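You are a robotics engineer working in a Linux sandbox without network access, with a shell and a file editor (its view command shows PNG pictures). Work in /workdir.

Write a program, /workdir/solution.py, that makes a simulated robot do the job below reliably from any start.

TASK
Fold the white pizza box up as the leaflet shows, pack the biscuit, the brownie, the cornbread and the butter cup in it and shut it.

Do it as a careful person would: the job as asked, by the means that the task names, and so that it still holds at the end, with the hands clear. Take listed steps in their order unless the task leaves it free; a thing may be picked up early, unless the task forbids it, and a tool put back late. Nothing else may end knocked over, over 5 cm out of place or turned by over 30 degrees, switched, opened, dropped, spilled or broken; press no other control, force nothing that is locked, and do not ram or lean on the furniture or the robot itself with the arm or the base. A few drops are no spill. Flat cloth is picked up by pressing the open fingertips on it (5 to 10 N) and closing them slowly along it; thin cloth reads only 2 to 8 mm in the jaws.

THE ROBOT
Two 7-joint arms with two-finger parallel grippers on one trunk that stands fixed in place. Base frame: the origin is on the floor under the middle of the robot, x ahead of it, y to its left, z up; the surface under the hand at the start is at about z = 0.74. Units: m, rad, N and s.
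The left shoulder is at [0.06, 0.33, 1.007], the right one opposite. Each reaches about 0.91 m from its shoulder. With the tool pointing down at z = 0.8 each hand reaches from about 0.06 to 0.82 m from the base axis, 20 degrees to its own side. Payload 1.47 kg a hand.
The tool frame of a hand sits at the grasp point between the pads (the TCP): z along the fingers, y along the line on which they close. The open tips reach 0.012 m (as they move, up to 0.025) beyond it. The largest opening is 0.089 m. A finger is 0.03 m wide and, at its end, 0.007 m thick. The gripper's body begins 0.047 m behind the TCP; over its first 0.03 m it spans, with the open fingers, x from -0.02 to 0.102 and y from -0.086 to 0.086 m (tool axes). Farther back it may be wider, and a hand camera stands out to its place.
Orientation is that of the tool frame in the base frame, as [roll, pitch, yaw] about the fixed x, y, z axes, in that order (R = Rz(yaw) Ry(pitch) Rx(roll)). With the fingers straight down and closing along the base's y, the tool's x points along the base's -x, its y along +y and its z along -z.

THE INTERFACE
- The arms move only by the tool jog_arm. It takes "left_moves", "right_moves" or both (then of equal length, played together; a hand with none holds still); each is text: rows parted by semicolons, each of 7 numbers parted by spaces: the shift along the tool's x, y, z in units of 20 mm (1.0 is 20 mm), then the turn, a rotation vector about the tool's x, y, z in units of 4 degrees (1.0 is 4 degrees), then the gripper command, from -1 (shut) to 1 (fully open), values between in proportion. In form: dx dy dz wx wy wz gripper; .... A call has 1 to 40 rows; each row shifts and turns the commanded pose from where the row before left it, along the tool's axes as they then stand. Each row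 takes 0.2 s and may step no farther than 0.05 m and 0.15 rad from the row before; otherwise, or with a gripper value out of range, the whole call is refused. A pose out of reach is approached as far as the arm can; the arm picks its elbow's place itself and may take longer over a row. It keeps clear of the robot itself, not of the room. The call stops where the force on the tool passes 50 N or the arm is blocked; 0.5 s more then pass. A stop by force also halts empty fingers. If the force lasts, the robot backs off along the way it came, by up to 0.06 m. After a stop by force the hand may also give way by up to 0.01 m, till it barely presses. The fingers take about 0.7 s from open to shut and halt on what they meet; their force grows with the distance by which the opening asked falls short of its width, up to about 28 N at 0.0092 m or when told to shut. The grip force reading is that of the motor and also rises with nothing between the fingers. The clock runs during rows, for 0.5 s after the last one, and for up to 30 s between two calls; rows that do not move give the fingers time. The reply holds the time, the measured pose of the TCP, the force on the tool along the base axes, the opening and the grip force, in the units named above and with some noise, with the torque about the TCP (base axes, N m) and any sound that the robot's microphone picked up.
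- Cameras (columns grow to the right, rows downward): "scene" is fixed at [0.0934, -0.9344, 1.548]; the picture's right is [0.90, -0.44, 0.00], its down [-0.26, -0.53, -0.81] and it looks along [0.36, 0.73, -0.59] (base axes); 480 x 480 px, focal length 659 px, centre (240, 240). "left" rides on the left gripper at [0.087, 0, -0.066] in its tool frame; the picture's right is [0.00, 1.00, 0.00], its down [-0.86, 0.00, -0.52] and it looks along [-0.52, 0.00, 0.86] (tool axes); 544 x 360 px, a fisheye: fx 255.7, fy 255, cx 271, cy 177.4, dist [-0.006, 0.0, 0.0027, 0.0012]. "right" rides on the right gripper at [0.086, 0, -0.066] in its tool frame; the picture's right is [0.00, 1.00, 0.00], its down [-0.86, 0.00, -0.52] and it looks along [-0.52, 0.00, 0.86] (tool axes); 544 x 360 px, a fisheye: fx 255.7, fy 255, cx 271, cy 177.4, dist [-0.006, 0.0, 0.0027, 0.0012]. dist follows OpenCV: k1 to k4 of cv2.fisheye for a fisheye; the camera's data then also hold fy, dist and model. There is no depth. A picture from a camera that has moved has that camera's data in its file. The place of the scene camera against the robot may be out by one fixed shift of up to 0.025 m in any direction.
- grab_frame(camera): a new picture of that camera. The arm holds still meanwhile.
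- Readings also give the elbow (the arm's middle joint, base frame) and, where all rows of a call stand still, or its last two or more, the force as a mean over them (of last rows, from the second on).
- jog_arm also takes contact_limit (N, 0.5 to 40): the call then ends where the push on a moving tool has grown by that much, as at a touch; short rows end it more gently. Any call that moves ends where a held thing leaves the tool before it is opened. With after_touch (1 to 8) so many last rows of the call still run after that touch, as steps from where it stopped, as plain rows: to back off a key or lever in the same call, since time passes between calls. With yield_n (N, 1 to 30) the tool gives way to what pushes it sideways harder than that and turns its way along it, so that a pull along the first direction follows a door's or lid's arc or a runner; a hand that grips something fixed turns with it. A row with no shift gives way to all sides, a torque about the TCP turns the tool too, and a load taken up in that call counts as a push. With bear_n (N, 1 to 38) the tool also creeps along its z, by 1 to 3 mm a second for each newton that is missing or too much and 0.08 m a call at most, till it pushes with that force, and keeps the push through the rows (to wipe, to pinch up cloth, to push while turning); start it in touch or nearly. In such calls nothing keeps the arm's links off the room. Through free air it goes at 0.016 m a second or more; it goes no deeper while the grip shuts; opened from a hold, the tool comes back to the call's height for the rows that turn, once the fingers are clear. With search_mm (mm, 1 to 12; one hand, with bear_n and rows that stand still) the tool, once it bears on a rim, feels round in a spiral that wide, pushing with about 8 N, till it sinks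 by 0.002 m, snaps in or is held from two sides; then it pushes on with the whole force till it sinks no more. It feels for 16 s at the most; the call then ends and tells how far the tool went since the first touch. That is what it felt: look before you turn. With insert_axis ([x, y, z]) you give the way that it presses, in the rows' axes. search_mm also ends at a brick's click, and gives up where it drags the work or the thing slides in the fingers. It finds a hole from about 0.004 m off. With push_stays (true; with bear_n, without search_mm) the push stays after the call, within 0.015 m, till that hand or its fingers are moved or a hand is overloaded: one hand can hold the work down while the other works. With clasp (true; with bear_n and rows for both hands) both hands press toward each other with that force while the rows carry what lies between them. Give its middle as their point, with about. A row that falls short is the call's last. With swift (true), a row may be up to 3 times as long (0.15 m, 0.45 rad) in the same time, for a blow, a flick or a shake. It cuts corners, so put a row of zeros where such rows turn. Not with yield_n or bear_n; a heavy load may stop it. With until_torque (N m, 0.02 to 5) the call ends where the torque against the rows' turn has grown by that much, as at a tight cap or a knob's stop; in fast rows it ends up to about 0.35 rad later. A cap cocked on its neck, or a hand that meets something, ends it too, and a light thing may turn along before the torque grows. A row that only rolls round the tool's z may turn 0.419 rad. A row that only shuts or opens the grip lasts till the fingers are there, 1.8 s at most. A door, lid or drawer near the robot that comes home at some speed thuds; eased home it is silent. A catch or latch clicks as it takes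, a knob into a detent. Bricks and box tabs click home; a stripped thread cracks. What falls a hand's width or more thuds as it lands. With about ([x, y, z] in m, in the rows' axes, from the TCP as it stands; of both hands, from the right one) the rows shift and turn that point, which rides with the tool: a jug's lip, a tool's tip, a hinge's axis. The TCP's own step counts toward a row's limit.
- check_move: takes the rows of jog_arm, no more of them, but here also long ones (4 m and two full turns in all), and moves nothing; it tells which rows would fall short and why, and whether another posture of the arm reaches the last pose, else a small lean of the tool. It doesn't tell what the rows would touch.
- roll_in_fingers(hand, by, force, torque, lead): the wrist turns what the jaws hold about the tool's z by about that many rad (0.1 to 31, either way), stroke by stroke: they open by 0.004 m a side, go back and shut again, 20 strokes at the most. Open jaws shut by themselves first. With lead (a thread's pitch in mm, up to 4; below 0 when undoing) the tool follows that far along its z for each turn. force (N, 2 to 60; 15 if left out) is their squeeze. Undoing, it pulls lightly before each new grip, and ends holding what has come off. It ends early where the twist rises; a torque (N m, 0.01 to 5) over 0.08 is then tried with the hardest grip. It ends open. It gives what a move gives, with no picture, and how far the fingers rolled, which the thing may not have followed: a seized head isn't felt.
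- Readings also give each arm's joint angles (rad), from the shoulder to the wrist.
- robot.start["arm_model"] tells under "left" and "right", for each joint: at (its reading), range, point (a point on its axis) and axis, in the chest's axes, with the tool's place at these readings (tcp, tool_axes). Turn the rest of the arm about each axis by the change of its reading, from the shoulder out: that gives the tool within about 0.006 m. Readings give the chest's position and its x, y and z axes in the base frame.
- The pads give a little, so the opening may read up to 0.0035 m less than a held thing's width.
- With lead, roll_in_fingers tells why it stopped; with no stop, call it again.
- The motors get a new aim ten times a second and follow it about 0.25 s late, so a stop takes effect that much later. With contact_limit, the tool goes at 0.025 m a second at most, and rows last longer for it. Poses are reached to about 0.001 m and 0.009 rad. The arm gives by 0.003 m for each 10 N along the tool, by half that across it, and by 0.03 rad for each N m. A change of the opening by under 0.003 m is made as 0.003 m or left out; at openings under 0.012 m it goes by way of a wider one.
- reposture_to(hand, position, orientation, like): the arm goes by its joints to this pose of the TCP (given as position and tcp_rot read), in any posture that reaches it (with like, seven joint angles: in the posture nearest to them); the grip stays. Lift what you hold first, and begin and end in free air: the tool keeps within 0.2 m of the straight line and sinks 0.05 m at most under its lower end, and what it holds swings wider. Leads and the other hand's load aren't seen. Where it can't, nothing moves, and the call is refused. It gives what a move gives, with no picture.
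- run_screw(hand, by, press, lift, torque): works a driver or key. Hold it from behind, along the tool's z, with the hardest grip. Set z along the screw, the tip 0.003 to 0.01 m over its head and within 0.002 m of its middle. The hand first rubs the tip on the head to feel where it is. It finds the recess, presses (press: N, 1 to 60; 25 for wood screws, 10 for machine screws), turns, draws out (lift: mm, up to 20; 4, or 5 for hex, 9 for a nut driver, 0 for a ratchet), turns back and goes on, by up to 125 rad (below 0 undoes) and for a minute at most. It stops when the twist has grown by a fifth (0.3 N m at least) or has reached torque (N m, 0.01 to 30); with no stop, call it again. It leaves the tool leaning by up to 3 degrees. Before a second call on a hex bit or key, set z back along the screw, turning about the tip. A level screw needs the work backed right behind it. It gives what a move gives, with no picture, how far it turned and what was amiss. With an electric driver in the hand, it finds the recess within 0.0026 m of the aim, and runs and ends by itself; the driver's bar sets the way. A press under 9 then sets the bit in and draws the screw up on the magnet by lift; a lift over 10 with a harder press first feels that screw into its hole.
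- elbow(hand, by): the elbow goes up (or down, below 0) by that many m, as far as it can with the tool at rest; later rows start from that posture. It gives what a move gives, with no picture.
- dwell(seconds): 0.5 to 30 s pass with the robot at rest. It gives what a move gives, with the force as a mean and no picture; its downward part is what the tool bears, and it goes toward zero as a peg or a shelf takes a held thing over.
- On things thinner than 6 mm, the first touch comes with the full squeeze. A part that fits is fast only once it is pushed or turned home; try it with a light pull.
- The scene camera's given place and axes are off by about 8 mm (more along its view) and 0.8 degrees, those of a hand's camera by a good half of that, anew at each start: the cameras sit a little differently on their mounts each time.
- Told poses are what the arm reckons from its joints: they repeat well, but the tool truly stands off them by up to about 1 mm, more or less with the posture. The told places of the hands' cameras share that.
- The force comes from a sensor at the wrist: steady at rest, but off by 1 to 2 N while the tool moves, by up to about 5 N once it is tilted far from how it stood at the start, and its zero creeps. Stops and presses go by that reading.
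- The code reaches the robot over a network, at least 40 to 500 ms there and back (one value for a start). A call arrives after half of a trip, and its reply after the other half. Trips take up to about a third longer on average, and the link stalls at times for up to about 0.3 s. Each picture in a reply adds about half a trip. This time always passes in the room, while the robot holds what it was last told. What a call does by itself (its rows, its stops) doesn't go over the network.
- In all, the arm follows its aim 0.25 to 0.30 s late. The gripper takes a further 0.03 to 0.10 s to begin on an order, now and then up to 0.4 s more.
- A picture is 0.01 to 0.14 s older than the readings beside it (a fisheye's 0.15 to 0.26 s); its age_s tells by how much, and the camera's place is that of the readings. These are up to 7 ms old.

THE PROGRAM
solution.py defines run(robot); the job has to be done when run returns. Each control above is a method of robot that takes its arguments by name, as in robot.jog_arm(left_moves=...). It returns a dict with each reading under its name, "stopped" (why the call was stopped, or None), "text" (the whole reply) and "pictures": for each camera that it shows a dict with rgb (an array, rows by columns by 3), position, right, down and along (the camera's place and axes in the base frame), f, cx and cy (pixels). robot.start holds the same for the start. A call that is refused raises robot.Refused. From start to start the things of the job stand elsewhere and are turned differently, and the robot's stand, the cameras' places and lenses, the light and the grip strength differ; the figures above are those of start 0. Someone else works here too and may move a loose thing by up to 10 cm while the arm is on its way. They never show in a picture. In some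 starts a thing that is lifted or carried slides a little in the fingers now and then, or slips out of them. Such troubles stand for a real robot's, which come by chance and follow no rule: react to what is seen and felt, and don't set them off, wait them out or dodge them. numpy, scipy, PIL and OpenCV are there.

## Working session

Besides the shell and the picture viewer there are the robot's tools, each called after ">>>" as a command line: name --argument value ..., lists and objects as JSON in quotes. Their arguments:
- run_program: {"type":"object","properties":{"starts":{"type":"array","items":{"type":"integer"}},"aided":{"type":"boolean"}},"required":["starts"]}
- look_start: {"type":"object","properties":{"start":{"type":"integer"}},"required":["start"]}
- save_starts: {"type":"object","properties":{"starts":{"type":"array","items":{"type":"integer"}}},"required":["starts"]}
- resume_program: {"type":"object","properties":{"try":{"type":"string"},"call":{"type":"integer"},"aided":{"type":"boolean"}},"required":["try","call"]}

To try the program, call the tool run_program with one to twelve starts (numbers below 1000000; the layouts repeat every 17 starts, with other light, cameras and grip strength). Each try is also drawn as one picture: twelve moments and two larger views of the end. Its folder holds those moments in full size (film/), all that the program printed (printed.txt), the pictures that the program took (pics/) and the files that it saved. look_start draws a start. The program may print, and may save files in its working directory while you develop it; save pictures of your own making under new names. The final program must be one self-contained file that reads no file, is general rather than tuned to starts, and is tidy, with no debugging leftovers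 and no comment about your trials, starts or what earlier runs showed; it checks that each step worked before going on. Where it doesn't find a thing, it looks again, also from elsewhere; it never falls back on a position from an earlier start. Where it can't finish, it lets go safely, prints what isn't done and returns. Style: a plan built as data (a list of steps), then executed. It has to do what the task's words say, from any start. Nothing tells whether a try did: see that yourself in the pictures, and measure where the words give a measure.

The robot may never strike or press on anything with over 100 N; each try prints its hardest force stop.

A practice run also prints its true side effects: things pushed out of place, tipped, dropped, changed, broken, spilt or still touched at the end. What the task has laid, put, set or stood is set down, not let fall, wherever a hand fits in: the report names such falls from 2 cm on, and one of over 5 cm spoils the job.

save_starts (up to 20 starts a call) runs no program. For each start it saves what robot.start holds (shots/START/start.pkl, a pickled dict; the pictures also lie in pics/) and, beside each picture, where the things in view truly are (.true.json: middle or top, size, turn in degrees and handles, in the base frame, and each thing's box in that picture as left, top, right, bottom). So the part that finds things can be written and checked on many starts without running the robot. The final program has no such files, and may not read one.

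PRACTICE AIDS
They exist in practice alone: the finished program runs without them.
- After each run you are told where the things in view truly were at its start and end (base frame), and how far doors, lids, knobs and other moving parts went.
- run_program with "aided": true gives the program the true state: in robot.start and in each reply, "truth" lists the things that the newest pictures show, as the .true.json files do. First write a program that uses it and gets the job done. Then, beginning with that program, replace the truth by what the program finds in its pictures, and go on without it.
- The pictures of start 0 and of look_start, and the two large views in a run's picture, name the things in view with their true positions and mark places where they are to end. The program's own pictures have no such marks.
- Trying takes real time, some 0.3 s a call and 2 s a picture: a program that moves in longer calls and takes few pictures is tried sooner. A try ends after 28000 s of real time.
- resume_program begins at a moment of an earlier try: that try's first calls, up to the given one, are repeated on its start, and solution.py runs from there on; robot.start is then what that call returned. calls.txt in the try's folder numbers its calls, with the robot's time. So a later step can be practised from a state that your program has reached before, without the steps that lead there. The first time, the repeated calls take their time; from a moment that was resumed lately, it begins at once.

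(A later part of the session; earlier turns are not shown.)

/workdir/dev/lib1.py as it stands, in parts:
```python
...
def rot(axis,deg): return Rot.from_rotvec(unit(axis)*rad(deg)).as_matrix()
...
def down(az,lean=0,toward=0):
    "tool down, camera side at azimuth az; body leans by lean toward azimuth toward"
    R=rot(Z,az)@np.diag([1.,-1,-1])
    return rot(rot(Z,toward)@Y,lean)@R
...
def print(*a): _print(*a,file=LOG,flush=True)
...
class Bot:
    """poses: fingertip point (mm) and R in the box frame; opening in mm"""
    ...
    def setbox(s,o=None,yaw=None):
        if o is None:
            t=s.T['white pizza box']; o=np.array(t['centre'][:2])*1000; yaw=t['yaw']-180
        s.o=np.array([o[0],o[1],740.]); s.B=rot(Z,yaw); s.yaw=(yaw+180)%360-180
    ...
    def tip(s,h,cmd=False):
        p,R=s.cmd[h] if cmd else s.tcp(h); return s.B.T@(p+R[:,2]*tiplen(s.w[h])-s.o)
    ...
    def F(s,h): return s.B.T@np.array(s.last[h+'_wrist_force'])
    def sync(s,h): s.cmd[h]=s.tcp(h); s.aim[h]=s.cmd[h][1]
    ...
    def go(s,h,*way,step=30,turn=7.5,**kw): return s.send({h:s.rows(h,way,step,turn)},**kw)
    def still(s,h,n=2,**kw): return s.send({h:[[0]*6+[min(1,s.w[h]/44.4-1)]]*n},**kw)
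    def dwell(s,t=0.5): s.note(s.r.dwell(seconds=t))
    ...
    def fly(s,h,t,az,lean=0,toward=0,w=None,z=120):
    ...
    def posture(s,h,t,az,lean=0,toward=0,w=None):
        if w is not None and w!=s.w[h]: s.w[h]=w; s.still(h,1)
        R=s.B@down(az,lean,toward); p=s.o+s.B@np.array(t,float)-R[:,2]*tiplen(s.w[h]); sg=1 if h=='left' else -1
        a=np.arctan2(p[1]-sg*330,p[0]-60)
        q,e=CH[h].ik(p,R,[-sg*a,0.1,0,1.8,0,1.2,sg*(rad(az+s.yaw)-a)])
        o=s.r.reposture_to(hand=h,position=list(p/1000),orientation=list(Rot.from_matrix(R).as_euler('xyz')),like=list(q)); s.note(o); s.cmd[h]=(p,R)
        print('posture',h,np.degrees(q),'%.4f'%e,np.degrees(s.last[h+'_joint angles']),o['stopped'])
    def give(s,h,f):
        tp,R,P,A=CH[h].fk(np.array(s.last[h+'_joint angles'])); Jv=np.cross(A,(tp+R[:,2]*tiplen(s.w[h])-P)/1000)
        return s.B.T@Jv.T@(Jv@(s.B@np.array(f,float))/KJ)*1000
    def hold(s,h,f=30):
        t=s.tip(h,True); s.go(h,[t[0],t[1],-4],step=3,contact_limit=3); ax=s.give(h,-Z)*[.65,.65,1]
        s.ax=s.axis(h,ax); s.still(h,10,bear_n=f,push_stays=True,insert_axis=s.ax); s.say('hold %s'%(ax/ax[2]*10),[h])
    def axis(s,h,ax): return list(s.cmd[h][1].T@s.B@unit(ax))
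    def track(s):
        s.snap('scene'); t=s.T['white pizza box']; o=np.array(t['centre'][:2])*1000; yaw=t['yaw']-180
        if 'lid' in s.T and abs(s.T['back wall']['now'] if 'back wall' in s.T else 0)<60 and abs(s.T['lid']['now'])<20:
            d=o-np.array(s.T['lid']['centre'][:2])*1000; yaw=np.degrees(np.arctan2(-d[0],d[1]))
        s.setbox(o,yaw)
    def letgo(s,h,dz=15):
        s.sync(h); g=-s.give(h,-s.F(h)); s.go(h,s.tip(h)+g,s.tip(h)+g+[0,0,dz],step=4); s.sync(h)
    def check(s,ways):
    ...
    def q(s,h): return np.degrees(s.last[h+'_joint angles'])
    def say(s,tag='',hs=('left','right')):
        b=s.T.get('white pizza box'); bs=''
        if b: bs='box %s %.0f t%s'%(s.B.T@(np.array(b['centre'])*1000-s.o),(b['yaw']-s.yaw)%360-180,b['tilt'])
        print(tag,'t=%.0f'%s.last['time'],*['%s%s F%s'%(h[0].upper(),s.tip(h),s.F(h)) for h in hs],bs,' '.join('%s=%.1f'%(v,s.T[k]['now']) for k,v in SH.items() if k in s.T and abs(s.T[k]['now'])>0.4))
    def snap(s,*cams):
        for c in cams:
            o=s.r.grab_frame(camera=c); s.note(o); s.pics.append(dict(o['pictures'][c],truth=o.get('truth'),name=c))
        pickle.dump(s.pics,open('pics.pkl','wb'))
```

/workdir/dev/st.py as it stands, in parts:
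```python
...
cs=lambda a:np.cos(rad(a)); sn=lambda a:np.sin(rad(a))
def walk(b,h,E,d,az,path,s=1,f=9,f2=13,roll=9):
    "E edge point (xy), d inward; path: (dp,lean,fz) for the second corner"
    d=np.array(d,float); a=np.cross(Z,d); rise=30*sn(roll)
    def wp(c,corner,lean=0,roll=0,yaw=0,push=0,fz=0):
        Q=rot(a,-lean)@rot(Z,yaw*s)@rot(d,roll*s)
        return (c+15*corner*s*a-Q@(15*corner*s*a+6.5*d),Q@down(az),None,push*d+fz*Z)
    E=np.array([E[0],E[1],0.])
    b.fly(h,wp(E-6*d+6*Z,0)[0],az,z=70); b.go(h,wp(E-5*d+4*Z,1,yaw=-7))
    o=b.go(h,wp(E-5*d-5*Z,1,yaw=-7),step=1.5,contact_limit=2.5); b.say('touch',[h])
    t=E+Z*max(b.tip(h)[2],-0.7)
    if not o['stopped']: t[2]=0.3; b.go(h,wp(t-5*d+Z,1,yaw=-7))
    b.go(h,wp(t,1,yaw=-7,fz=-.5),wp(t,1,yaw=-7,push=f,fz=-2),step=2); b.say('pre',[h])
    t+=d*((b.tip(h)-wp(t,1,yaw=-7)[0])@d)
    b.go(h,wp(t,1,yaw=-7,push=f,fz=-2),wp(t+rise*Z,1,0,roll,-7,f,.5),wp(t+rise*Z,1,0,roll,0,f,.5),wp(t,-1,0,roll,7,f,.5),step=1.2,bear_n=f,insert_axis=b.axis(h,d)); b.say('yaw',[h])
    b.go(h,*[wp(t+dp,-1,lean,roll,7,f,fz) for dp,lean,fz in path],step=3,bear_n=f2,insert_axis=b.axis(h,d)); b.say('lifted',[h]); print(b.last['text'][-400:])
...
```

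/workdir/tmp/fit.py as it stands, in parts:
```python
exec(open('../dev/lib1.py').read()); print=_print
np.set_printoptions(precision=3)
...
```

```bash
cd /workdir; for r in 004 008; do sed -n '/^def run/,$p' runs/${r}_start0/solution.py; cat runs/${r}_start0/log.txt runs/${r}_start0/printed.txt 2>/dev/null| grep -v '!!\|posture' | sed 's/box.*t0//' | cut -c1-110 | head -42; done
```

```text
def run(robot):
    b=Bot(robot); b.setbox([528,-17.5],-2.7)
    L,R='left','right'
    b.fly(L,[40,70,10],180,15,90,w=50); b.say('over')
    b.go(L,[40,70,-4],step=1,contact_limit=3); b.say('touch'); b.dwell(); b.say()
    b.still(L,10,bear_n=15,push_stays=True); b.say('bear'); b.dwell(); b.say()
    b.fly(R,[-160,-60,8],180,w=0); b.say('over')
    b.go(R,[-160,-60,-4],step=1,contact_limit=3); b.say('touch'); b.dwell(); b.say(); b.sync(R)
    z0=b.tip(R)[2]
    for dz in (0.3,0.6):
        b.go(R,[-160,-60,z0+dz]); b.dwell(); b.say('up')
    b.go(R,[-145,-60,z0+0.6],step=0.5,contact_limit=3); b.say('edge'); b.dwell(); b.say(); b.sync(R)
    t=b.tip(R); b.snap('scene','right')
    r=46
    for a in [0,3,6,10,15,20,30,40,50]:
        b.go(R,t+[0.5+r*(1-np.cos(rad(a))),0,r*np.sin(rad(a))],step=2); b.dwell(); b.say('a=%d'%a)
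    b.snap('scene','right')
over t=12 L[40.4 69.7 10.9] F[-0.   0.1  1.7] R[ -75.2 -100.7  292.9] F[ 0.   0.  -0.3]  
touch t=13 L[39.9 69.8 11. ] F[-0.2 -0.1  1. ] R[ -75.2 -100.8  292.9] F[ 0.1  0.1 -0.3]  
 t=14 L[39.9 69.8 11. ] F[-0.6 -0.3  0.9] R[ -75.2 -100.8  292.9] F[ 0.1  0.  -0.3]  
bear t=17 L[43.8 66.  -3.5] F[-2.7  3.8 13.5] R[ -75.5 -100.7  293. ] F[-0.   0.1 -0.3]  
 t=18 L[43.8 65.7 -3.6] F[-3.3  4.  14. ] R[ -75.5 -100.7  293.1] F[ 0.1  0.1 -0.3]  
over t=21 L[43.9 65.3 -3.4] F[-3.4  3.7 13.8] R[-160.8  -59.9    9. ] F[ 0.1 -0.7  0.3]  
touch t=24 L[44.  65.3 -3.4] F[-3.   3.8 13.6] R[-160.5  -60.1    0.3] F[-0.1 -0.   0.3]  
 t=25 L[44.  65.3 -3.4] F[-3.1  3.7 13.8] R[-160.5  -60.1    0.4] F[ 0.   0.  -0.3]  
up t=27 L[44.  65.2 -3.4] F[-3.   3.8 13.7] R[-159.5  -59.3    0.3] F[ 0.  -0.1 -0.1]  
up t=30 L[44.  65.2 -3.4] F[-3.   3.7 13.7] R[-159.5  -59.3    0.3] F[ 0.1 -0.1 -0.1]  
edge t=34 L[44.4 65.  -3.3] F[-2.1  3.2 13.3] R[-151.2  -59.3    1. ] F[ 0.1 -0.1  0. ]  
 t=36 L[44.4 65.  -3.3] F[-2.1  3.2 13.2] R[-151.4  -59.5    0.8] F[ 0.  -0.1  0. ]  
a=0 t=38 L[44.4 64.9 -3.3] F[-2.1  3.2 13.2] R[-150.8  -59.8    1. ] F[-0.5  0.1  0. ]  
a=3 t=41 L[44.5 64.9 -3.5] F[-2.7  3.2 14.8] R[-151.1  -60.     3.2] F[ 0.  -0.2 -0.1]  
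a=6 t=43 L[44.5 64.8 -3.5] F[-2.6  3.2 14.6] R[-150.4  -59.3    5.3] F[ 0.  -0.1 -0.1]  
a=10 t=45 L[44.5 64.8 -3.5] F[-2.5  3.  14.7] R[-150.   -59.8    8.7] F[-0.1 -0.2 -0.2]  
a=15 t=48 L[44.5 64.8 -3.5] F[-2.3  3.1 14.5] R[-149.1  -59.4   12.2] F[ 0.2 -0.1 -0.2]  
a=20 t=50 L[44.5 64.7 -3.5] F[-2.3  3.1 14.5] R[-147.7  -59.4   16.8] F[ 0.2  0.  -0.2]  
a=30 t=53 L[44.5 64.7 -3.5] F[-2.4  3.1 14.6] R[-145.   -59.7   23.7] F[ 0.   0.  -0.4]  
a=40 t=56 L[44.4 64.6 -3.5] F[-2.3  2.9 14.5] R[-140.4  -59.8   30.1] F[ 0.1  0.  -0.4]  
a=50 t=59 L[44.4 64.5 -3.5] F[-2.3  3.  14.5] R[-134.8  -60.1   36. ] F[-0.3 -0.  -0.2]  
def run(robot):
    b=Bot(robot); b.setbox([528,-17.5],-2.7)
    L,R='left','right'
    b.posture(R,[-50,-200,200],-90,w=0); b.posture(L,[0,250,200],90,w=0)
    for (aL,lL,aR,lR,du) in [(90,0,-90,0,0),(90,15,-90,0,0),(90,30,-90,0,0),(0,0,0,0,0),(0,15,0,0,0),(0,30,0,0,0),(0,45,0,0,0),(90,0,-90,0,-150),(90,0,-90,0,150)]:
        o=b.check({L:[([0,50,10],down(aL,lL,90))],R:[([du,-200,10],down(aR,lR,-90))]+[[du,-200+6*k,10] for k in range(1,40)]})
        print(aL,lL,aR,lR,du,o['text'][:260])
    b.fly(L,[0,60,12],90,15,90)
    b.hold(L,30,[-0.7,0.3,-1])
    Rr=down(-90,4,180); off=Rr@np.array([0,44.4,0]); print(off)
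    b.fly(R,np.array([-146,-40,8])-off,-90,4,180,w=88.8)
    b.go(R,np.array([-146,-40,-4])-off,step=1,contact_limit=3); b.say('touch')
    z0=(b.tip(R)+off)[2]
    if z0>4: return
    b.go(R,np.array([-146,-40,z0+0.2])-off)
    b.go(R,np.array([-130,-40,z0+0.2])-off,step=0.5,contact_limit=3); b.say('edge')
    t=b.tip(R)
    for k in range(8):
        t=t+[1,0,0]; b.go(R,t); b.say('pre')
        if b.F(R)[0]<-6: break
    r=46
    for a in [2,4,6,10,15,20,30,40,50]:
        b.go(R,t+[r*(1-np.cos(rad(a))),0,r*np.sin(rad(a))-a/15],step=2); b.say('a=%d'%a)
    b.snap('scene','right')
    for u in [-115,-108,-100,-93,-100,-110,-120,-130,-93,-85,-75,-85,-95,-105,-120,-75,-65,-75,-85,-95,-110]:
        b.go(R,np.array([u,-40,28])-off,step=3); b.dwell(); b.say('u=%d'%u,[R])
    b.dwell(10); b.say(); b.dwell(20); b.say()
    b.snap('scene','right')
90 30 -90 0 0 every row is in reach
0 30 0 0 0 every row is in reach
0 45 0 0 0 every row is in reach
90 0 -90 0 -150 every row is in reach
90 0 -90 0 150 every row is in reach
hold t=24 L[-1.  61.   6.3] F[ 8.5 -4.9 29.8] R[ -50.4 -200.6  200.2] F[-0.   0.1  0. ]  
[-44.3  -0.   -3.1]
touch t=30 L[-1.9 61.8  6.5] F[ 8.  -5.4 30. ] R[-103.4  -39.7    3.4] F[ 0.1 -0.3  0.2]  
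edge t=34 L[-2.  61.9  6.5] F[ 6.9 -3.8 30.9] R[-95.4 -39.6   5.5] F[0.8 0.4 1.9]  
pre t=35 L[-2.  61.9  6.5] F[ 6.9 -3.8 30.5] R[-95.2 -39.5   5.5] F[-1.1  0.5  5. ]  
pre t=36 L[-2.  61.9  6.5] F[ 6.8 -3.7 30.9] R[-94.6 -39.6   5.8] F[-1.9 -0.3  4.3]  
pre t=37 L[-2.  62.   6.5] F[ 6.8 -3.8 30.8] R[-94.5 -39.6   5.7] F[-2.6  0.7  5.3]  
pre t=38 L[-2.  62.   6.5] F[ 6.8 -3.8 30.7] R[-92.8 -39.    5.8] F[-3.3 -0.2  5.3]  
pre t=39 L[-2.1 62.   6.5] F[ 6.7 -3.7 31. ] R[-92.4 -39.2   5.8] F[-2.9  0.4  5.1]  
pre t=40 L[-2.1 62.   6.5] F[ 6.7 -3.8 31. ] R[-90.7 -39.    5.8] F[-3.1 -0.1  5.3]  
pre t=41 L[-2.1 62.   6.5] F[ 6.7 -3.8 30.8] R[-90.6 -38.9   5.8] F[-3.   0.2  5.2]  
pre t=42 L[-2.1 62.   6.5] F[ 6.7 -3.7 30.8] R[-89.6 -39.    5.8] F[-3.   0.2  5.1]  
a=2 t=43 L[-2.1 62.   6.5] F[ 6.7 -3.6 30.9] R[-88.8 -39.2   6.2] F[-1.7  0.3  2.8]  
a=4 t=44 L[-2.1 62.   6.5] F[ 6.5 -3.6 31.1] R[-88.  -40.    6.6] F[-0.2 -0.   0.8]  
a=6 t=44 L[-2.1 62.   6.5] F[ 6.7 -3.7 30.8] R[-87.  -39.8   8.7] F[-0.2 -0.3  0.1]  
a=10 t=46 L[-2.1 62.   6.5] F[ 6.5 -3.6 31.2] R[-86.8 -40.3  11. ] F[-0.4 -0.1 -0.1]  
a=15 t=47 L[-2.2 62.1  6.5] F[ 6.3 -3.5 31.2] R[-85.7 -40.1  15. ] F[ 0.1  0.1 -0.5]  
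a=20 t=48 L[-2.2 62.1  6.5] F[ 6.5 -3.4 31. ] R[-84.8 -39.8  18.3] F[ 0.3 -0.1  0. ]  
a=30 t=49 L[-2.2 62.1  6.5] F[ 6.1 -3.3 31.3] R[-81.9 -39.4  25. ] F[ 0.1  0.  -0.1]  
a=40 t=51 L[-2.2 62.1  6.5] F[ 6.1 -3.3 31.4] R[-76.7 -40.1  30.8] F[ 0.1 -0.3 -0.4]  
a=50 t=52 L[-2.3 62.1  6.5] F[ 6.2 -3.2 31.4] R[-71.2 -40.1  36.2] F[ 0.4  0.2 -0.2]  
u=-115 t=56 R[-70.6 -40.8  29.8] F[-0.   0.2  0. ]  
u=-108 t=58 R[-63.9 -40.4  29.5] F[ 0.1 -0.5 -0.2]  
u=-100 t=60 R[-55.4 -40.4  29.9] F[-0.2 -0.1 -0.4]  
u=-93 t=63 R[-48.5 -40.8  29.8] F[ 0.  -0.1 -0.2]  
u=-100 t=66 R[-55.5 -40.3  29.7] F[ 0.   0.  -0.3]  
u=-110 t=68 R[-66.  -40.4  30.2] F[ 0.4 -0.1 -0.1]  
u=-120 t=71 R[-75.7 -40.4  30.4] F[0.1 0.1 0. ]  
u=-130 t=74 R[-85.8 -40.2  29.8] F[ 0.4 -0.2 -0.5]  
u=-93 t=78 R[-49.3 -40.2  30.2] F[ 0.2 -0.3 -0.3]  
u=-85 t=81 R[-41.2 -40.4  30. ] F[ 0.2 -0.1 -0.2]  
u=-75 t=83 R[-31.5 -40.   29.9] F[ 0.   0.  -0.2]  
u=-85 t=86 R[-41.3 -40.2  30. ] F[ 0.  -0.2 -0.2]  
u=-95 t=89 R[-51.3 -40.4  29.9] F[ 0.2 -0.1 -0.2]  
u=-105 t=92 R[-61.5 -40.4  30.5] F[ 0.4 -0.3 -0.1]  
u=-120 t=94 R[-76.1 -40.2  30.4] F[ 0.3 -0.3 -0.3]  
u=-75 t=100 R[-31.8 -40.2  30.4] F[-0.1 -0.1  0. ]  
```

```bash
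cd /workdir; python3 - <<'E'
s=open('dev/lib1.py').read()
s=s.replace("""s.sync(h); g=-s.give(h,-s.F(h)); s.go(h,s.tip(h)+g,s.tip(h)+g+[0,0,dz],step=4); s.sync(h)""","""s.sync(h); s.go(h,s.tip(h)+[0,0,dz],step=4); s.sync(h)""")
open('dev/lib1.py','w').write(s)
E
cat > dev/e8.py <<'E'
def run(robot):
    b=Bot(robot); b.setbox([528,-17.5],-2.7)
    b.posture(R,[-50,-200,200],-90,w=0); b.posture(L,[-20,150,140],90,25,120,w=0)
    b.fly(L,[30,5,14],90,25,120); b.hold(L,25)
    def p(tag): print(tag,b.tip(R)[[0,2]].round(2).tolist(),b.F(R)[[0,2]],b.T['right side']['now'])
    for az,hw in ((-90,6.5),(0,15.3)):
        b.fly(R,[-134-hw,-10,6],az,z=20); b.go(R,[-134-hw,-10,-2],step=1.5,contact_limit=2.5); p('top')
        for k in range(12):
            b.go(R,b.tip(R,True)-0.7*X,bear_n=2); p(k)
        b.sync(R); b.go(R,[-146-hw,-10,4]); b.sync(R)
        b.go(R,[-146-hw,-10,-4],step=1.5,contact_limit=2.5); p('table')
        for z in (1.8,1.2,0.6,-0.5):
            b.go(R,[-144-hw,-10,4],[-144-hw,-10,z]); p('z=%.1f'%z)
            for f in (2,5,9,14):
                b.go(R,([-139-hw,-10,z],None,None,[f,0,0]),step=1.5); p(f)
                if b.tip(R)[0]>-134-hw: break
    b.letgo(L); b.say()
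E
cat dev/lib1.py dev/st.py dev/e8.py > solution.py
```

```text
(no output)
```

>>> run_program --starts '[0]' --aided true

```text
start 0: the program ran to its end; ended at 115 s after 81 calls; force stops 0; side effects: pie box is still touched; pie box right side is still touched; picture: runs/021_start0/film.png
truly, at the start (base frame, m): white pizza box middle [0.528, -0.017, 0.741], turned 177.0 degrees; biscuit middle [0.417, 0.245, 0.752], turned -11.0 degrees; white pizza box inside top [0.528, -0.019, 0.743], turned 177.0 degrees; brownie middle [0.585, 0.233, 0.751], turned 6.0 degrees; cornbread middle [0.771, 0.185, 0.752], turned 85.0 degrees; butter cup middle [0.681, 0.189, 0.75], turned 15.0 degrees; white pizza box right back ear middle [0.407, -0.132, 0.741], turned to 0.0 degrees (shut 90.0, open 0.0); white pizza box back wall middle [0.522, -0.138, 0.741], turned to -0.0 degrees (shut 90.0, open 0.0); white pizza box right side middle [0.413, -0.012, 0.741], turned to 0.0 degrees (shut 90.0, open 0.0); white pizza box right lid wing middle [0.411, -0.252, 0.741], turned to 0.0 degrees (shut 90.0, open 0.0); white pizza box lid middle [0.517, -0.253, 0.741], turned to 0.0 degrees (shut 90.0, open 0.0); white pizza box left back ear middle [0.638, -0.143, 0.741], turned to 0.0 degrees (shut 90.0, open 0.0); white pizza box left side middle [0.644, -0.023, 0.741], turned to 0.0 degrees (shut 90.0, open 0.0); white pizza box right front ear middle [0.419, 0.11, 0.741], turned to -0.0 degrees (shut 90.0, open 0.0); white pizza box left lid wing middle [0.622, -0.262, 0.741], turned to 0.0 degrees (shut 90.0, open 0.0); white pizza box front wall middle [0.534, 0.103, 0.741], turned to -0.0 degrees (shut 90.0, open 0.0)
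truly, at the end (base frame, m): white pizza box middle [0.531, -0.016, 0.741], turned 178.0 degrees; biscuit middle [0.417, 0.245, 0.752], turned -11.0 degrees; white pizza box inside top [0.531, -0.018, 0.743], turned 178.0 degrees; brownie middle [0.585, 0.233, 0.751], turned 6.0 degrees; cornbread middle [0.771, 0.185, 0.752], turned 85.0 degrees; butter cup middle [0.681, 0.189, 0.75], turned 15.0 degrees; white pizza box right side middle [0.416, -0.012, 0.742], turned to 1.3 degrees (shut 90.0, open 0.0); white pizza box left side middle [0.647, -0.02, 0.742], turned to 0.0 degrees (shut 90.0, open 0.0); white pizza box front wall middle [0.536, 0.104, 0.742], turned to 0.0 degrees (shut 90.0, open 0.0); white pizza box right back ear middle [0.412, -0.133, 0.742], turned to 0.0 degrees (shut 90.0, open 0.0); white pizza box wall top middle [0.537, 0.132, 0.742], turned to -0.0 degrees (shut 90.0, open 0.0); white pizza box right front ear middle [0.42, 0.11, 0.742], turned to 0.0 degrees (shut 90.0, open 0.0); white pizza box back wall middle [0.527, -0.137, 0.741], turned to 0.0 degrees (shut 90.0, open 0.0); white pizza box left front ear middle [0.651, 0.102, 0.742], turned to 0.0 degrees (shut 90.0, open 0.0); white pizza box inner wall middle [0.537, 0.159, 0.742], turned to -0.0 degrees (shut 90.0, open 0.0); white pizza box left back ear middle [0.643, -0.141, 0.742], turned to 0.0 degrees (shut 90.0, open 0.0)
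truly, parts that move: white pizza box right back ear turns from 90 (shut) to 0 (open) degrees: 0 at the start, 0 to 0 on the way, 0 at the end; white pizza box back wall turns from 90 (shut) to 0 (open) degrees: -0 at the start, -0 to -0 on the way, 0 at the end; white pizza box right side turns from 90 (shut) to 0 (open) degrees: 0 at the start, 0 to 2.5 on the way, 1.3 at the end; white pizza box right lid wing turns from 90 (shut) to 0 (open) degrees: 0 at the start, 0 to 0 on the way, 0 at the end; white pizza box lid turns from 90 (shut) to 0 (open) degrees: 0 at the start, 0 to 0 on the way, 0 at the end; white pizza box left back ear turns from 90 (shut) to 0 (open) degrees: 0 at the start, 0 to 0 on the way, 0 at the end; white pizza box left side turns from 90 (shut) to 0 (open) degrees: 0 at the start, 0 to 0 on the way, 0 at the end; white pizza box right front ear turns from 90 (shut) to 0 (open) degrees: -0 at the start, -0 to -0 on the way, 0 at the end
```

```bash
cd /workdir; for r in $(ls -d runs/*|tail -1); do echo $r; cat $r/log.txt | cut -c1-170| grep -v '^posture'; done
```

```text
runs/021_start0
hold [ 4.3 -1.9 10. ] t=24 L[30.3  5.2  8.1] F[ 0.6 -2.  27.1] box [-0.   0.5  1. ] -0 t0 
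top [-142.29, 3.18] [0.4 0.5] -0.0
0 [-142.39, 2.98] [0.7 1.4] -0.0
1 [-143.19, 2.78] [1.3 1.9] -0.0
2 [-143.4, 2.68] [1.6 2.1] -0.0
3 [-144.13, 2.68] [1.2 1.6] -0.0
4 [-146.94, 1.18] [ 0.2 -0.1] -0.0
5 [-145.7, 1.68] [0.2 0.1] -0.0
6 [-147.2, 0.18] [0.1 0. ] -0.0
7 [-147.3, 0.18] [0.5 1.7] -0.0
8 [-147.84, 0.18] [1.4 2.1] -0.0
9 [-147.84, 0.18] [1.2 2.1] -0.0
10 [-149.43, 0.08] [1.4 1.9] -0.0
11 [-149.43, 0.08] [1.4 2.2] -0.0
table [-153.27, 0.28] [0.4 0.1] 0.0
z=1.8 [-150.81, 1.98] [-0.1 -0.2] 0.0
2 [-144.02, 2.88] [-0.8  0.7] -0.0
5 [-142.12, 3.38] [-0.   0.1] -0.0
9 [-139.76, 4.58] [0. 0.] -0.0
z=1.2 [-151.17, 0.58] [ 0.1 -0.2] -0.0
2 [-144.78, 2.38] [-0.9  1.5] -0.0
5 [-142.69, 2.88] [-0.4  0.9] -0.0
9 [-139.95, 3.28] [ 0.  -0.1] -0.0
z=0.6 [-150.69, 0.08] [-0.8  5.5] -0.0
2 [-145.37, 0.88] [-1.7 -0.3] 0.0
5 [-142.28, 2.68] [-0.4  1.9] -0.0
9 [-140.75, 3.28] [-1.8  2.9] -0.0
14 [-137.72, 4.58] [ 0.2 -0.4] -0.0
z=-0.5 [-151.16, 0.18] [0.1 1.5] -0.0
2 [-145.93, 0.18] [-2.5  3.2] -0.0
5 [-145.68, 0.18] [-3.3  1.8] -0.0
9 [-145.13, 0.28] [-7.2  1.6] 0.0
14 [-144.67, 0.58] [-10.1  -0.6] 0.4
top [-151.16, 3.18] [0.5 0. ] -0.0
0 [-150.92, 3.08] [1.2 1.2] -0.0
1 [-151.11, 3.08] [1.4 1.9] -0.0
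2 [-151.87, 2.78] [1.9 2.4] -0.0
3 [-153.35, 3.18] [1.6 2.1] -0.0
4 [-153.4, 3.18] [1.5 2.4] -0.0
5 [-153.86, 3.18] [1.7 2.5] -0.0
6 [-155.06, 2.18] [ 0.1 -0.2] -0.0
7 [-156.06, 1.48] [ 0.5 -0.2] -0.0
8 [-156.15, 0.58] [ 0.1 -0.1] -0.0
9 [-156.96, -0.12] [0.3 0.5] -0.0
10 [-157.42, 0.08] [1.3 2.2] -0.0
11 [-157.63, -0.02] [1.5 2.5] -0.0
table [-162.1, -0.02] [ 0.2 -0.1] 0.0
z=1.8 [-158.62, 1.98] [ 0.  -0.3] 0.0
2 [-154.22, 1.88] [-2.5  0. ] 0.0
5 [-154.13, 2.28] [-4.4  0.1] 0.0
9 [-154.13, 2.58] [-7.5 -0.2] 0.0
14 [-145.83, 5.68] [-0.5 -0.7] 0.0
z=1.2 [-159.65, 1.08] [-0.2 -0.5] 0.0
2 [-153.91, 1.28] [-1.6 -0.3] -0.0
5 [-153.88, 1.58] [-3.4 -0.4] 0.3
9 [-153.75, 2.28] [-7.  -0.5] 1.0
14 [-153.66, 2.88] [-11.2  -0.3] 1.6
z=0.6 [-159.45, 1.28] [ 0.5 -0.1] 1.3
2 [-153.97, 1.08] [-0.2 -0.4] 1.3
5 [-153.87, 1.38] [-2.7 -0.2] 1.4
9 [-153.84, 1.68] [-6.  -0.2] 1.7
14 [-153.74, 2.58] [-9.7  0. ] 2.5
z=-0.5 [-160.44, -0.12] [ 0.2 -0.3] 1.3
2 [-154.63, 0.38] [ 0.2 -0.2] 1.3
5 [-153.7, 0.78] [-2.3 -1.3] 1.2
9 [-153.58, 0.98] [-5.6 -0.1] 0.9
14 [-153.56, 1.58] [-9.8 -0.7] 1.6
 t=115 L[26.6  8.6  8.5] F[ 4.6 -1.6  7.5] R[-151.   -10.4    2. ] F[-6.8 -0.6 -0.1] box [2.9 1.6 1. ] 1 t0 rs=1.3
```

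```bash
cd /workdir; python3 - <<'E'
s=open('dev/st.py').read()
a=s.index('def walk'); e=s.index('def ear')
s=s[:a]+'''def polar(b,h,t):
    p=(b.o+b.B@np.array(t,float))[:2]-[60,330 if h==L else -330]
    return np.hypot(*p),np.degrees(np.arctan2(p[1],p[0]))-b.yaw
def reach(Rr,d): return 15.3*abs(Rr[:,0]@d)+6.3*abs(Rr[:,1]@d)
def lift(b,h,E,d,az,path,f=15,lean0=0):
    "path: (dp,lean,fz)"
    d=np.array(d,float); a=np.cross(Z,d); E=np.array([E[0],E[1],0.]); k=reach(down(az),d)
    def wp(c,lean=0,push=0,fz=0):
        Q=rot(a,-lean-lean0); return (c-Q@(k*d),Q@down(az),None,push*d+fz*Z)
    b.fly(h,wp(E-7*d+7*Z)[0],az,-lean0,np.degrees(np.arctan2(d[1],d[0])),z=70)
    o=b.go(h,wp(E-7*d-4*Z),step=2,contact_limit=2.5); b.say('touch',[h]); print(b.q(h))
    t=E+Z*(max(b.tip(h)[2]+k*sn(lean0),-0.7) if o['stopped'] else 0.5)
    b.go(h,wp(t-7*d+.5*Z),wp(t),wp(t,0,f*.8,-1.5),step=2); b.say('pre',[h])
    b.still(h,3,bear_n=f,insert_axis=b.axis(h,d)); b.say('bear',[h]); b.sync(h); t0=b.tip(h)-wp(t)[0]
    b.go(h,*[wp(t+t0+dp,lean,0,fz) for dp,lean,fz in path],step=2,bear_n=f,insert_axis=b.axis(h,d)); b.say('lifted',[h]); b.sync(h)
def side_az(b,sg,V): return min(180,polar(b,R,[154*sg,V,0])[1]+166)
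def side(b,sg,V,lean=0):
    r=47; d=-sg*X
    arc=lambda a:d*r*(1-cs(a))+Z*r*sn(a)
    lean0=-max(0,polar(b,R,[161*sg,V,0])[0]-700)/4.7; az=side_az(b,sg,V); print('lean0',lean0,'az',az)
    lift(b,R,[139*sg,V],d,az,[(arc(a),min(lean,1.5*a),min(2,a/5)) for a in (3,6,9,12,15,20,25)],lean0=lean0)
'''+s[e:]
open('dev/st.py','w').write(s)
E
cat > dev/e7.py <<'E'
def run(robot):
    b=Bot(robot); b.track()
    b.posture(L,[-20,150,140],90,28,110,w=0); b.fly(R,[-160,-60,100],side_az(b,-1,-10),w=0)
    b.track(); b.fly(L,[-20,25,15],90,28,110); b.hold(L,25); b.track()
    for sg in (-1,1):
        side(b,sg,-10,10 if sg<0 else 0); b.dwell(); b.say('dwell',[R]); b.still(R,2); b.say('still',[R])
        b.sync(R); b.go(R,b.tip(R)+sg*15*X); b.say('off'); b.track()
    b.posture(R,[-50,-200,300],0,60,180); b.snap('right')
E
cat dev/lib1.py dev/st.py dev/e7.py > solution.py
```

```text
(no output)
```

>>> run_program --starts '[1,4,12]' --aided true

```text
start 1: the program crashed; ended at 43 s after 22 calls; force stops 1, the hardest at 69 N; side effects: pie box is still touched; picture: runs/022_start1/film.png
truly, at the start (base frame, m): white pizza box middle [0.519, -0.238, 0.741], turned -167.0 degrees; biscuit middle [0.406, 0.048, 0.752], turned 104.0 degrees; white pizza box inside top [0.519, -0.24, 0.743], turned -167.0 degrees; brownie middle [0.486, 0.056, 0.751], turned -100.0 degrees; cornbread middle [0.65, 0.106, 0.752], turned 122.0 degrees; butter cup middle [0.727, -0.006, 0.75], turned -13.0 degrees; white pizza box right side middle [0.406, -0.263, 0.741], turned to 0.0 degrees (shut 90.0, open 0.0); white pizza box right front ear middle [0.379, -0.144, 0.741], turned to -0.0 degrees (shut 90.0, open 0.0); white pizza box front wall middle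 [0.492, -0.12, 0.741], turned to -0.0 degrees (shut 90.0, open 0.0); white pizza box wall top middle [0.486, -0.094, 0.741], turned to -0.0 degrees (shut 90.0, open 0.0); white pizza box inner wall middle [0.481, -0.067, 0.741], turned to 0.0 degrees (shut 90.0, open 0.0); white pizza box right back ear middle [0.432, -0.381, 0.741], turned to 0.0 degrees (shut 90.0, open 0.0); white pizza box back wall middle [0.545, -0.356, 0.741], turned to -0.0 degrees (shut 90.0, open 0.0); white pizza box left side middle [0.631, -0.213, 0.741], turned to 0.0 degrees (shut 90.0, open 0.0); white pizza box left front ear middle [0.605, -0.094, 0.741], turned to -0.0 degrees (shut 90.0, open 0.0); sausage slice middle [0.566, 0.395, 0.745], turned 60.0 degrees
truly, at the end (base frame, m): white pizza box middle [0.551, -0.22, 0.741], turned -165.0 degrees; biscuit middle [0.406, 0.048, 0.752], turned 104.0 degrees; white pizza box inside top [0.552, -0.222, 0.743], turned -165.0 degrees; brownie middle [0.486, 0.056, 0.751], turned -100.0 degrees; cornbread middle [0.65, 0.106, 0.752], turned 122.0 degrees; butter cup middle [0.727, -0.006, 0.75], turned -13.0 degrees; white pizza box front wall middle [0.52, -0.104, 0.742], turned to 0.0 degrees (shut 90.0, open 0.0); white pizza box right side middle [0.439, -0.25, 0.742], turned to 0.1 degrees (shut 90.0, open 0.0); white pizza box wall top middle [0.513, -0.077, 0.742], turned to -0.0 degrees (shut 90.0, open 0.0); white pizza box right front ear middle [0.408, -0.132, 0.742], turned to 0.0 degrees (shut 90.0, open 0.0); white pizza box inner wall middle [0.506, -0.051, 0.742], turned to -0.0 degrees (shut 90.0, open 0.0); white pizza box left side middle [0.663, -0.191, 0.742], turned to 0.0 degrees (shut 90.0, open 0.0);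 white pizza box back wall middle [0.582, -0.337, 0.741], turned to 0.0 degrees (shut 90.0, open 0.0); white pizza box right back ear middle [0.47, -0.366, 0.742], turned to 0.0 degrees (shut 90.0, open 0.0); white pizza box left front ear middle [0.632, -0.073, 0.742], turned to 0.0 degrees (shut 90.0, open 0.0); white pizza box left back ear middle [0.694, -0.307, 0.742], turned to 0.1 degrees (shut 90.0, open 0.0)
truly, parts that move: white pizza box right side turns from 90 (shut) to 0 (open) degrees: 0 at the start, 0 to 1 on the way, 0.1 at the end; white pizza box right front ear turns from 90 (shut) to 0 (open) degrees: -0 at the start, -0 to -0 on the way, 0 at the end; white pizza box front wall turns from 90 (shut) to 0 (open) degrees: -0 at the start, -0 to 0.1 on the way, 0 at the end; white pizza box wall top turns from 90 (shut) to 0 (open) degrees: -0 at the start, -0 to -0 on the way, -0 at the end; white pizza box inner wall turns from 90 (shut) to 0 (open) degrees: 0 at the start, 0 to 0 on the way, -0 at the end; white pizza box right back ear turns from 90 (shut) to 0 (open) degrees: 0 at the start, 0 to 0 on the way, 0 at the end; white pizza box back wall turns from 90 (shut) to 0 (open) degrees: -0 at the start, -0 to -0 on the way, 0 at the end; white pizza box left side turns from 90 (shut) to 0 (open) degrees: 0 at the start, 0 to 0 on the way, 0 at the end
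Traceback (most recent call last):
  File "solution.py", line 210, in run
    side(b,sg,-10,10 if sg<0 else 0); b.dwell(); b.say('dwell',[R]); b.still(R,2); b.say('still',[R])
    ~~~~^^^^^^^^^^^^^^^^^^^^^^^^^^^^
  File "solution.py", line 175, in side
    lift(b,R,[139*sg,V],d,az,[(arc(a),min(lean,1.5*a),min(2,a/5)) for a in (3,6,9,12,15,20,25)],lean0=lean0)
    ~~~~^^^^^^^^^^^^^^^^^^^^^^^^^^^^^^^^^^^^^^^^^^^^^^^^^^^^^^^^^^^^^^^^^^^^^^^^^^^^^^^^^^^^^^^^^^^^^^^^^^^^
  File "solution.py", line 164, in lift
    b.fly(h,wp(E-7*d+7*Z)[0],az,-lean0,np.degrees(np.arctan2(d[1],d[0])),z=70)
    ~~~~~^^^^^^^^^^^^^^^^^^^^^^^^^^^^^^^^^^^^^^^^^^^^^^^^^^^^^^^^^^^^^^^^^^^^^
  File "solution.py", line 114, in fly
    s.go(h,*way)
    ~~~~^^^^^^^^
  File "solution.py", line 96, in go
    def go(s,h,*way,step=30,turn=7.5,**kw): return s.send({h:s.rows(h,way,step,turn)},**kw)
                                                   ~~~~~~^^^^^^^^^^^^^^^^^^^^^^^^^^^^^^^^^^
  File "solution.py", line 92, in send
    if 'contact_limit' not in kw: s.say(); raise RuntimeError('stopped')
                                           ^^^^^^^^^^^^^^^^^^^^^^^^^^^^^
RuntimeError: stopped

start 4: the program crashed; ended at 48 s after 22 calls; force stops 1, the hardest at 74 N; side effects: pie box is still touched; picture: runs/022_start4/film.png
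truly, at the start (base frame, m): white pizza box middle [0.641, -0.22, 0.741], turned -174.0 degrees; biscuit middle [0.491, 0.078, 0.752], turned -39.0 degrees; white pizza box inside top [0.641, -0.222, 0.743], turned -174.0 degrees; brownie middle [0.598, 0.11, 0.751], turned -68.0 degrees; cornbread middle [0.761, 0.054, 0.752], turned -98.0 degrees; butter cup middle [0.882, 0.089, 0.75], turned -74.0 degrees; white pizza box right side middle [0.526, -0.232, 0.741], turned to 0.0 degrees (shut 90.0, open 0.0); white pizza box right front ear middle [0.514, -0.11, 0.741], turned to -0.0 degrees (shut 90.0, open 0.0); white pizza box right back ear middle [0.538, -0.351, 0.741], turned to 0.0 degrees (shut 90.0, open 0.0); white pizza box front wall middle [0.629, -0.1, 0.741], turned to -0.0 degrees (shut 90.0, open 0.0); white pizza box wall top middle [0.627, -0.073, 0.741], turned to -0.0 degrees (shut 90.0, open 0.0); white pizza box inner wall middle [0.624, -0.046, 0.741], turned to 0.0 degrees (shut 90.0, open 0.0); white pizza box back wall middle [0.653, -0.341, 0.741], turned to -0.0 degrees (shut 90.0, open 0.0); white pizza box right lid wing middle [0.559, -0.469, 0.741], turned to 0.0 degrees (shut 90.0, open 0.0); white pizza box left side middle [0.756, -0.209, 0.741], turned to 0.0 degrees (shut 90.0, open 0.0); white pizza box left front ear middle [0.744, -0.087, 0.741], turned to -0.0 degrees (shut 90.0, open 0.0)
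truly, at the end (base frame, m): white pizza box middle [0.683, -0.198, 0.741], turned -175.0 degrees; biscuit middle [0.491, 0.078, 0.752], turned -39.0 degrees; white pizza box inside top [0.683, -0.2, 0.743], turned -175.0 degrees; brownie middle [0.598, 0.11, 0.751], turned -68.0 degrees; cornbread middle [0.761, 0.054, 0.752], turned -98.0 degrees; butter cup middle [0.882, 0.089, 0.75], turned -74.0 degrees; white pizza box front wall middle [0.672, -0.078, 0.742], turned to 0.0 degrees (shut 90.0, open 0.0); white pizza box right side middle [0.568, -0.209, 0.742], turned to 0.1 degrees (shut 90.0, open 0.0); white pizza box wall top middle [0.67, -0.051, 0.742], turned to -0.0 degrees (shut 90.0, open 0.0); white pizza box right front ear middle [0.557, -0.087, 0.742], turned to 0.1 degrees (shut 90.0, open 0.0); white pizza box inner wall middle [0.667, -0.024, 0.742], turned to -0.0 degrees (shut 90.0, open 0.0); white pizza box right back ear middle [0.579, -0.329, 0.742], turned to 0.1 degrees (shut 90.0, open 0.0); white pizza box back wall middle [0.694, -0.319, 0.741], turned to -0.0 degrees (shut 90.0, open 0.0); white pizza box left side middle [0.799, -0.188, 0.742], turned to 0.0 degrees (shut 90.0, open 0.0); white pizza box left front ear middle [0.787, -0.066, 0.742], turned to 0.0 degrees (shut 90.0, open 0.0); white pizza box left back ear middle [0.809, -0.308, 0.742], turned to 0.0 degrees (shut 90.0, open 0.0)
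truly, parts that move: white pizza box right side turns from 90 (shut) to 0 (open) degrees: 0 at the start, 0 to 0.3 on the way, 0.1 at the end; white pizza box right front ear turns from 90 (shut) to 0 (open) degrees: -0 at the start, -0 to 0.1 on the way, 0.1 at the end; white pizza box right back ear turns from 90 (shut) to 0 (open) degrees: 0 at the start, 0 to 0.1 on the way, 0.1 at the end; white pizza box front wall turns from 90 (shut) to 0 (open) degrees: -0 at the start, -0 to -0 on the way, 0 at the end; white pizza box wall top turns from 90 (shut) to 0 (open) degrees: -0 at the start, -0 to -0 on the way, -0 at the end; white pizza box inner wall turns from 90 (shut) to 0 (open) degrees: 0 at the start, 0 to 0 on the way, -0 at the end; white pizza box back wall turns from 90 (shut) to 0 (open) degrees: -0 at the start, -0 to -0 on the way, -0 at the end; white pizza box right lid wing turns from 90 (shut) to 0 (open) degrees: 0 at the start, 0 to 0 on the way, 0 at the end
Traceback (most recent call last):
  File "solution.py", line 210, in run
    side(b,sg,-10,10 if sg<0 else 0); b.dwell(); b.say('dwell',[R]); b.still(R,2); b.say('still',[R])
    ~~~~^^^^^^^^^^^^^^^^^^^^^^^^^^^^
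  File "solution.py", line 175, in side
    lift(b,R,[139*sg,V],d,az,[(arc(a),min(lean,1.5*a),min(2,a/5)) for a in (3,6,9,12,15,20,25)],lean0=lean0)
    ~~~~^^^^^^^^^^^^^^^^^^^^^^^^^^^^^^^^^^^^^^^^^^^^^^^^^^^^^^^^^^^^^^^^^^^^^^^^^^^^^^^^^^^^^^^^^^^^^^^^^^^^
  File "solution.py", line 164, in lift
    b.fly(h,wp(E-7*d+7*Z)[0],az,-lean0,np.degrees(np.arctan2(d[1],d[0])),z=70)
    ~~~~~^^^^^^^^^^^^^^^^^^^^^^^^^^^^^^^^^^^^^^^^^^^^^^^^^^^^^^^^^^^^^^^^^^^^^
  File "solution.py", line 114, in fly
    s.go(h,*way)
    ~~~~^^^^^^^^
  File "solution.py", line 96, in go
    def go(s,h,*way,step=30,turn=7.5,**kw): return s.send({h:s.rows(h,way,step,turn)},**kw)
                                                   ~~~~~~^^^^^^^^^^^^^^^^^^^^^^^^^^^^^^^^^^
  File "solution.py", line 92, in send
    if 'contact_limit' not in kw: s.say(); raise RuntimeError('stopped')
                                           ^^^^^^^^^^^^^^^^^^^^^^^^^^^^^
RuntimeError: stopped

start 12: the program crashed; ended at 45 s after 22 calls; force stops 1, the hardest at 51 N; side effects: pie box is still touched; picture: runs/022_start12/film.png
truly, at the start (base frame, m): white pizza box middle [0.442, -0.111, 0.741], turned 172.0 degrees; biscuit middle [0.334, 0.171, 0.752], turned 3.0 degrees; white pizza box inside top [0.442, -0.113, 0.743], turned 172.0 degrees; brownie middle [0.406, 0.145, 0.751], turned -83.0 degrees; cornbread middle [0.542, 0.133, 0.752], turned -110.0 degrees; butter cup middle [0.642, 0.151, 0.75], turned 132.0 degrees; white pizza box back wall middle [0.427, -0.231, 0.741], turned to -0.0 degrees (shut 90.0, open 0.0); white pizza box left side middle [0.557, -0.126, 0.741], turned to 0.0 degrees (shut 90.0, open 0.0); white pizza box right side middle [0.328, -0.096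, 0.741], turned to 0.0 degrees (shut 90.0, open 0.0); white pizza box left back ear middle [0.541, -0.246, 0.741], turned to 0.0 degrees (shut 90.0, open 0.0); white pizza box front wall middle [0.458, 0.008, 0.741], turned to -0.0 degrees (shut 90.0, open 0.0); white pizza box right back ear middle [0.312, -0.215, 0.741], turned to 0.0 degrees (shut 90.0, open 0.0); white pizza box wall top middle [0.462, 0.036, 0.741], turned to -0.0 degrees (shut 90.0, open 0.0); white pizza box left front ear middle [0.573, -0.005, 0.741], turned to -0.0 degrees (shut 90.0, open 0.0); white pizza box right front ear middle [0.344, 0.025, 0.741], turned to -0.0 degrees (shut 90.0, open 0.0); white pizza box inner wall middle [0.465, 0.062, 0.741], turned to 0.0 degrees (shut 90.0, open 0.0)
truly, at the end (base frame, m): white pizza box middle [0.452, -0.107, 0.741], turned 175.0 degrees; biscuit middle [0.334, 0.171, 0.752], turned 3.0 degrees; white pizza box inside top [0.452, -0.109, 0.743], turned 175.0 degrees; brownie middle [0.406, 0.145, 0.751], turned -83.0 degrees; cornbread middle [0.542, 0.133, 0.752], turned -110.0 degrees; butter cup middle [0.642, 0.151, 0.75], turned 132.0 degrees; white pizza box front wall middle [0.462, 0.013, 0.742], turned to 0.1 degrees (shut 90.0, open 0.0); white pizza box right side middle [0.336, -0.098, 0.742], turned to 0.1 degrees (shut 90.0, open 0.0); white pizza box wall top middle [0.464, 0.04, 0.742], turned to -0.0 degrees (shut 90.0, open 0.0); white pizza box right front ear middle [0.347, 0.024, 0.742], turned to 0.0 degrees (shut 90.0, open 0.0); white pizza box inner wall middle [0.466, 0.067, 0.742], turned to -0.0 degrees (shut 90.0, open 0.0); white pizza box left side middle [0.567, -0.117, 0.742], turned to 0.0 degrees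 (shut 90.0, open 0.0); white pizza box right back ear middle [0.327, -0.218, 0.742], turned to 0.0 degrees (shut 90.0, open 0.0); white pizza box back wall middle [0.442, -0.228, 0.742], turned to 0.0 degrees (shut 90.0, open 0.0); white pizza box left front ear middle [0.577, 0.005, 0.742], turned to 0.0 degrees (shut 90.0, open 0.0); white pizza box left back ear middle [0.557, -0.237, 0.742], turned to 0.1 degrees (shut 90.0, open 0.0)
truly, parts that move: white pizza box back wall turns from 90 (shut) to 0 (open) degrees: -0 at the start, -0 to -0 on the way, 0 at the end; white pizza box left side turns from 90 (shut) to 0 (open) degrees: 0 at the start, 0 to 0 on the way, 0 at the end; white pizza box right side turns from 90 (shut) to 0 (open) degrees: 0 at the start, 0 to 0.4 on the way, 0.1 at the end; white pizza box left back ear turns from 90 (shut) to 0 (open) degrees: 0 at the start, 0 to 0.1 on the way, 0.1 at the end; white pizza box front wall turns from 90 (shut) to 0 (open) degrees: -0 at the start, -0 to 0.1 on the way, 0.1 at the end; white pizza box right back ear turns from 90 (shut) to 0 (open) degrees: 0 at the start, 0 to 0 on the way, 0 at the end; white pizza box wall top turns from 90 (shut) to 0 (open) degrees: -0 at the start, -0 to -0 on the way, -0 at the end; white pizza box left front ear turns from 90 (shut) to 0 (open) degrees: -0 at the start, -0 to -0 on the way, 0 at the end
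Traceback (most recent call last):
  File "solution.py", line 210, in run
    side(b,sg,-10,10 if sg<0 else 0); b.dwell(); b.say('dwell',[R]); b.still(R,2); b.say('still',[R])
    ~~~~^^^^^^^^^^^^^^^^^^^^^^^^^^^^
  File "solution.py", line 175, in side
    lift(b,R,[139*sg,V],d,az,[(arc(a),min(lean,1.5*a),min(2,a/5)) for a in (3,6,9,12,15,20,25)],lean0=lean0)
    ~~~~^^^^^^^^^^^^^^^^^^^^^^^^^^^^^^^^^^^^^^^^^^^^^^^^^^^^^^^^^^^^^^^^^^^^^^^^^^^^^^^^^^^^^^^^^^^^^^^^^^^^
  File "solution.py", line 164, in lift
    b.fly(h,wp(E-7*d+7*Z)[0],az,-lean0,np.degrees(np.arctan2(d[1],d[0])),z=70)
    ~~~~~^^^^^^^^^^^^^^^^^^^^^^^^^^^^^^^^^^^^^^^^^^^^^^^^^^^^^^^^^^^^^^^^^^^^^
  File "solution.py", line 114, in fly
    s.go(h,*way)
    ~~~~^^^^^^^^
  File "solution.py", line 96, in go
    def go(s,h,*way,step=30,turn=7.5,**kw): return s.send({h:s.rows(h,way,step,turn)},**kw)
                                                   ~~~~~~^^^^^^^^^^^^^^^^^^^^^^^^^^^^^^^^^^
  File "solution.py", line 92, in send
    if 'contact_limit' not in kw: s.say(); raise RuntimeError('stopped')
                                           ^^^^^^^^^^^^^^^^^^^^^^^^^^^^^
RuntimeError: stopped
```

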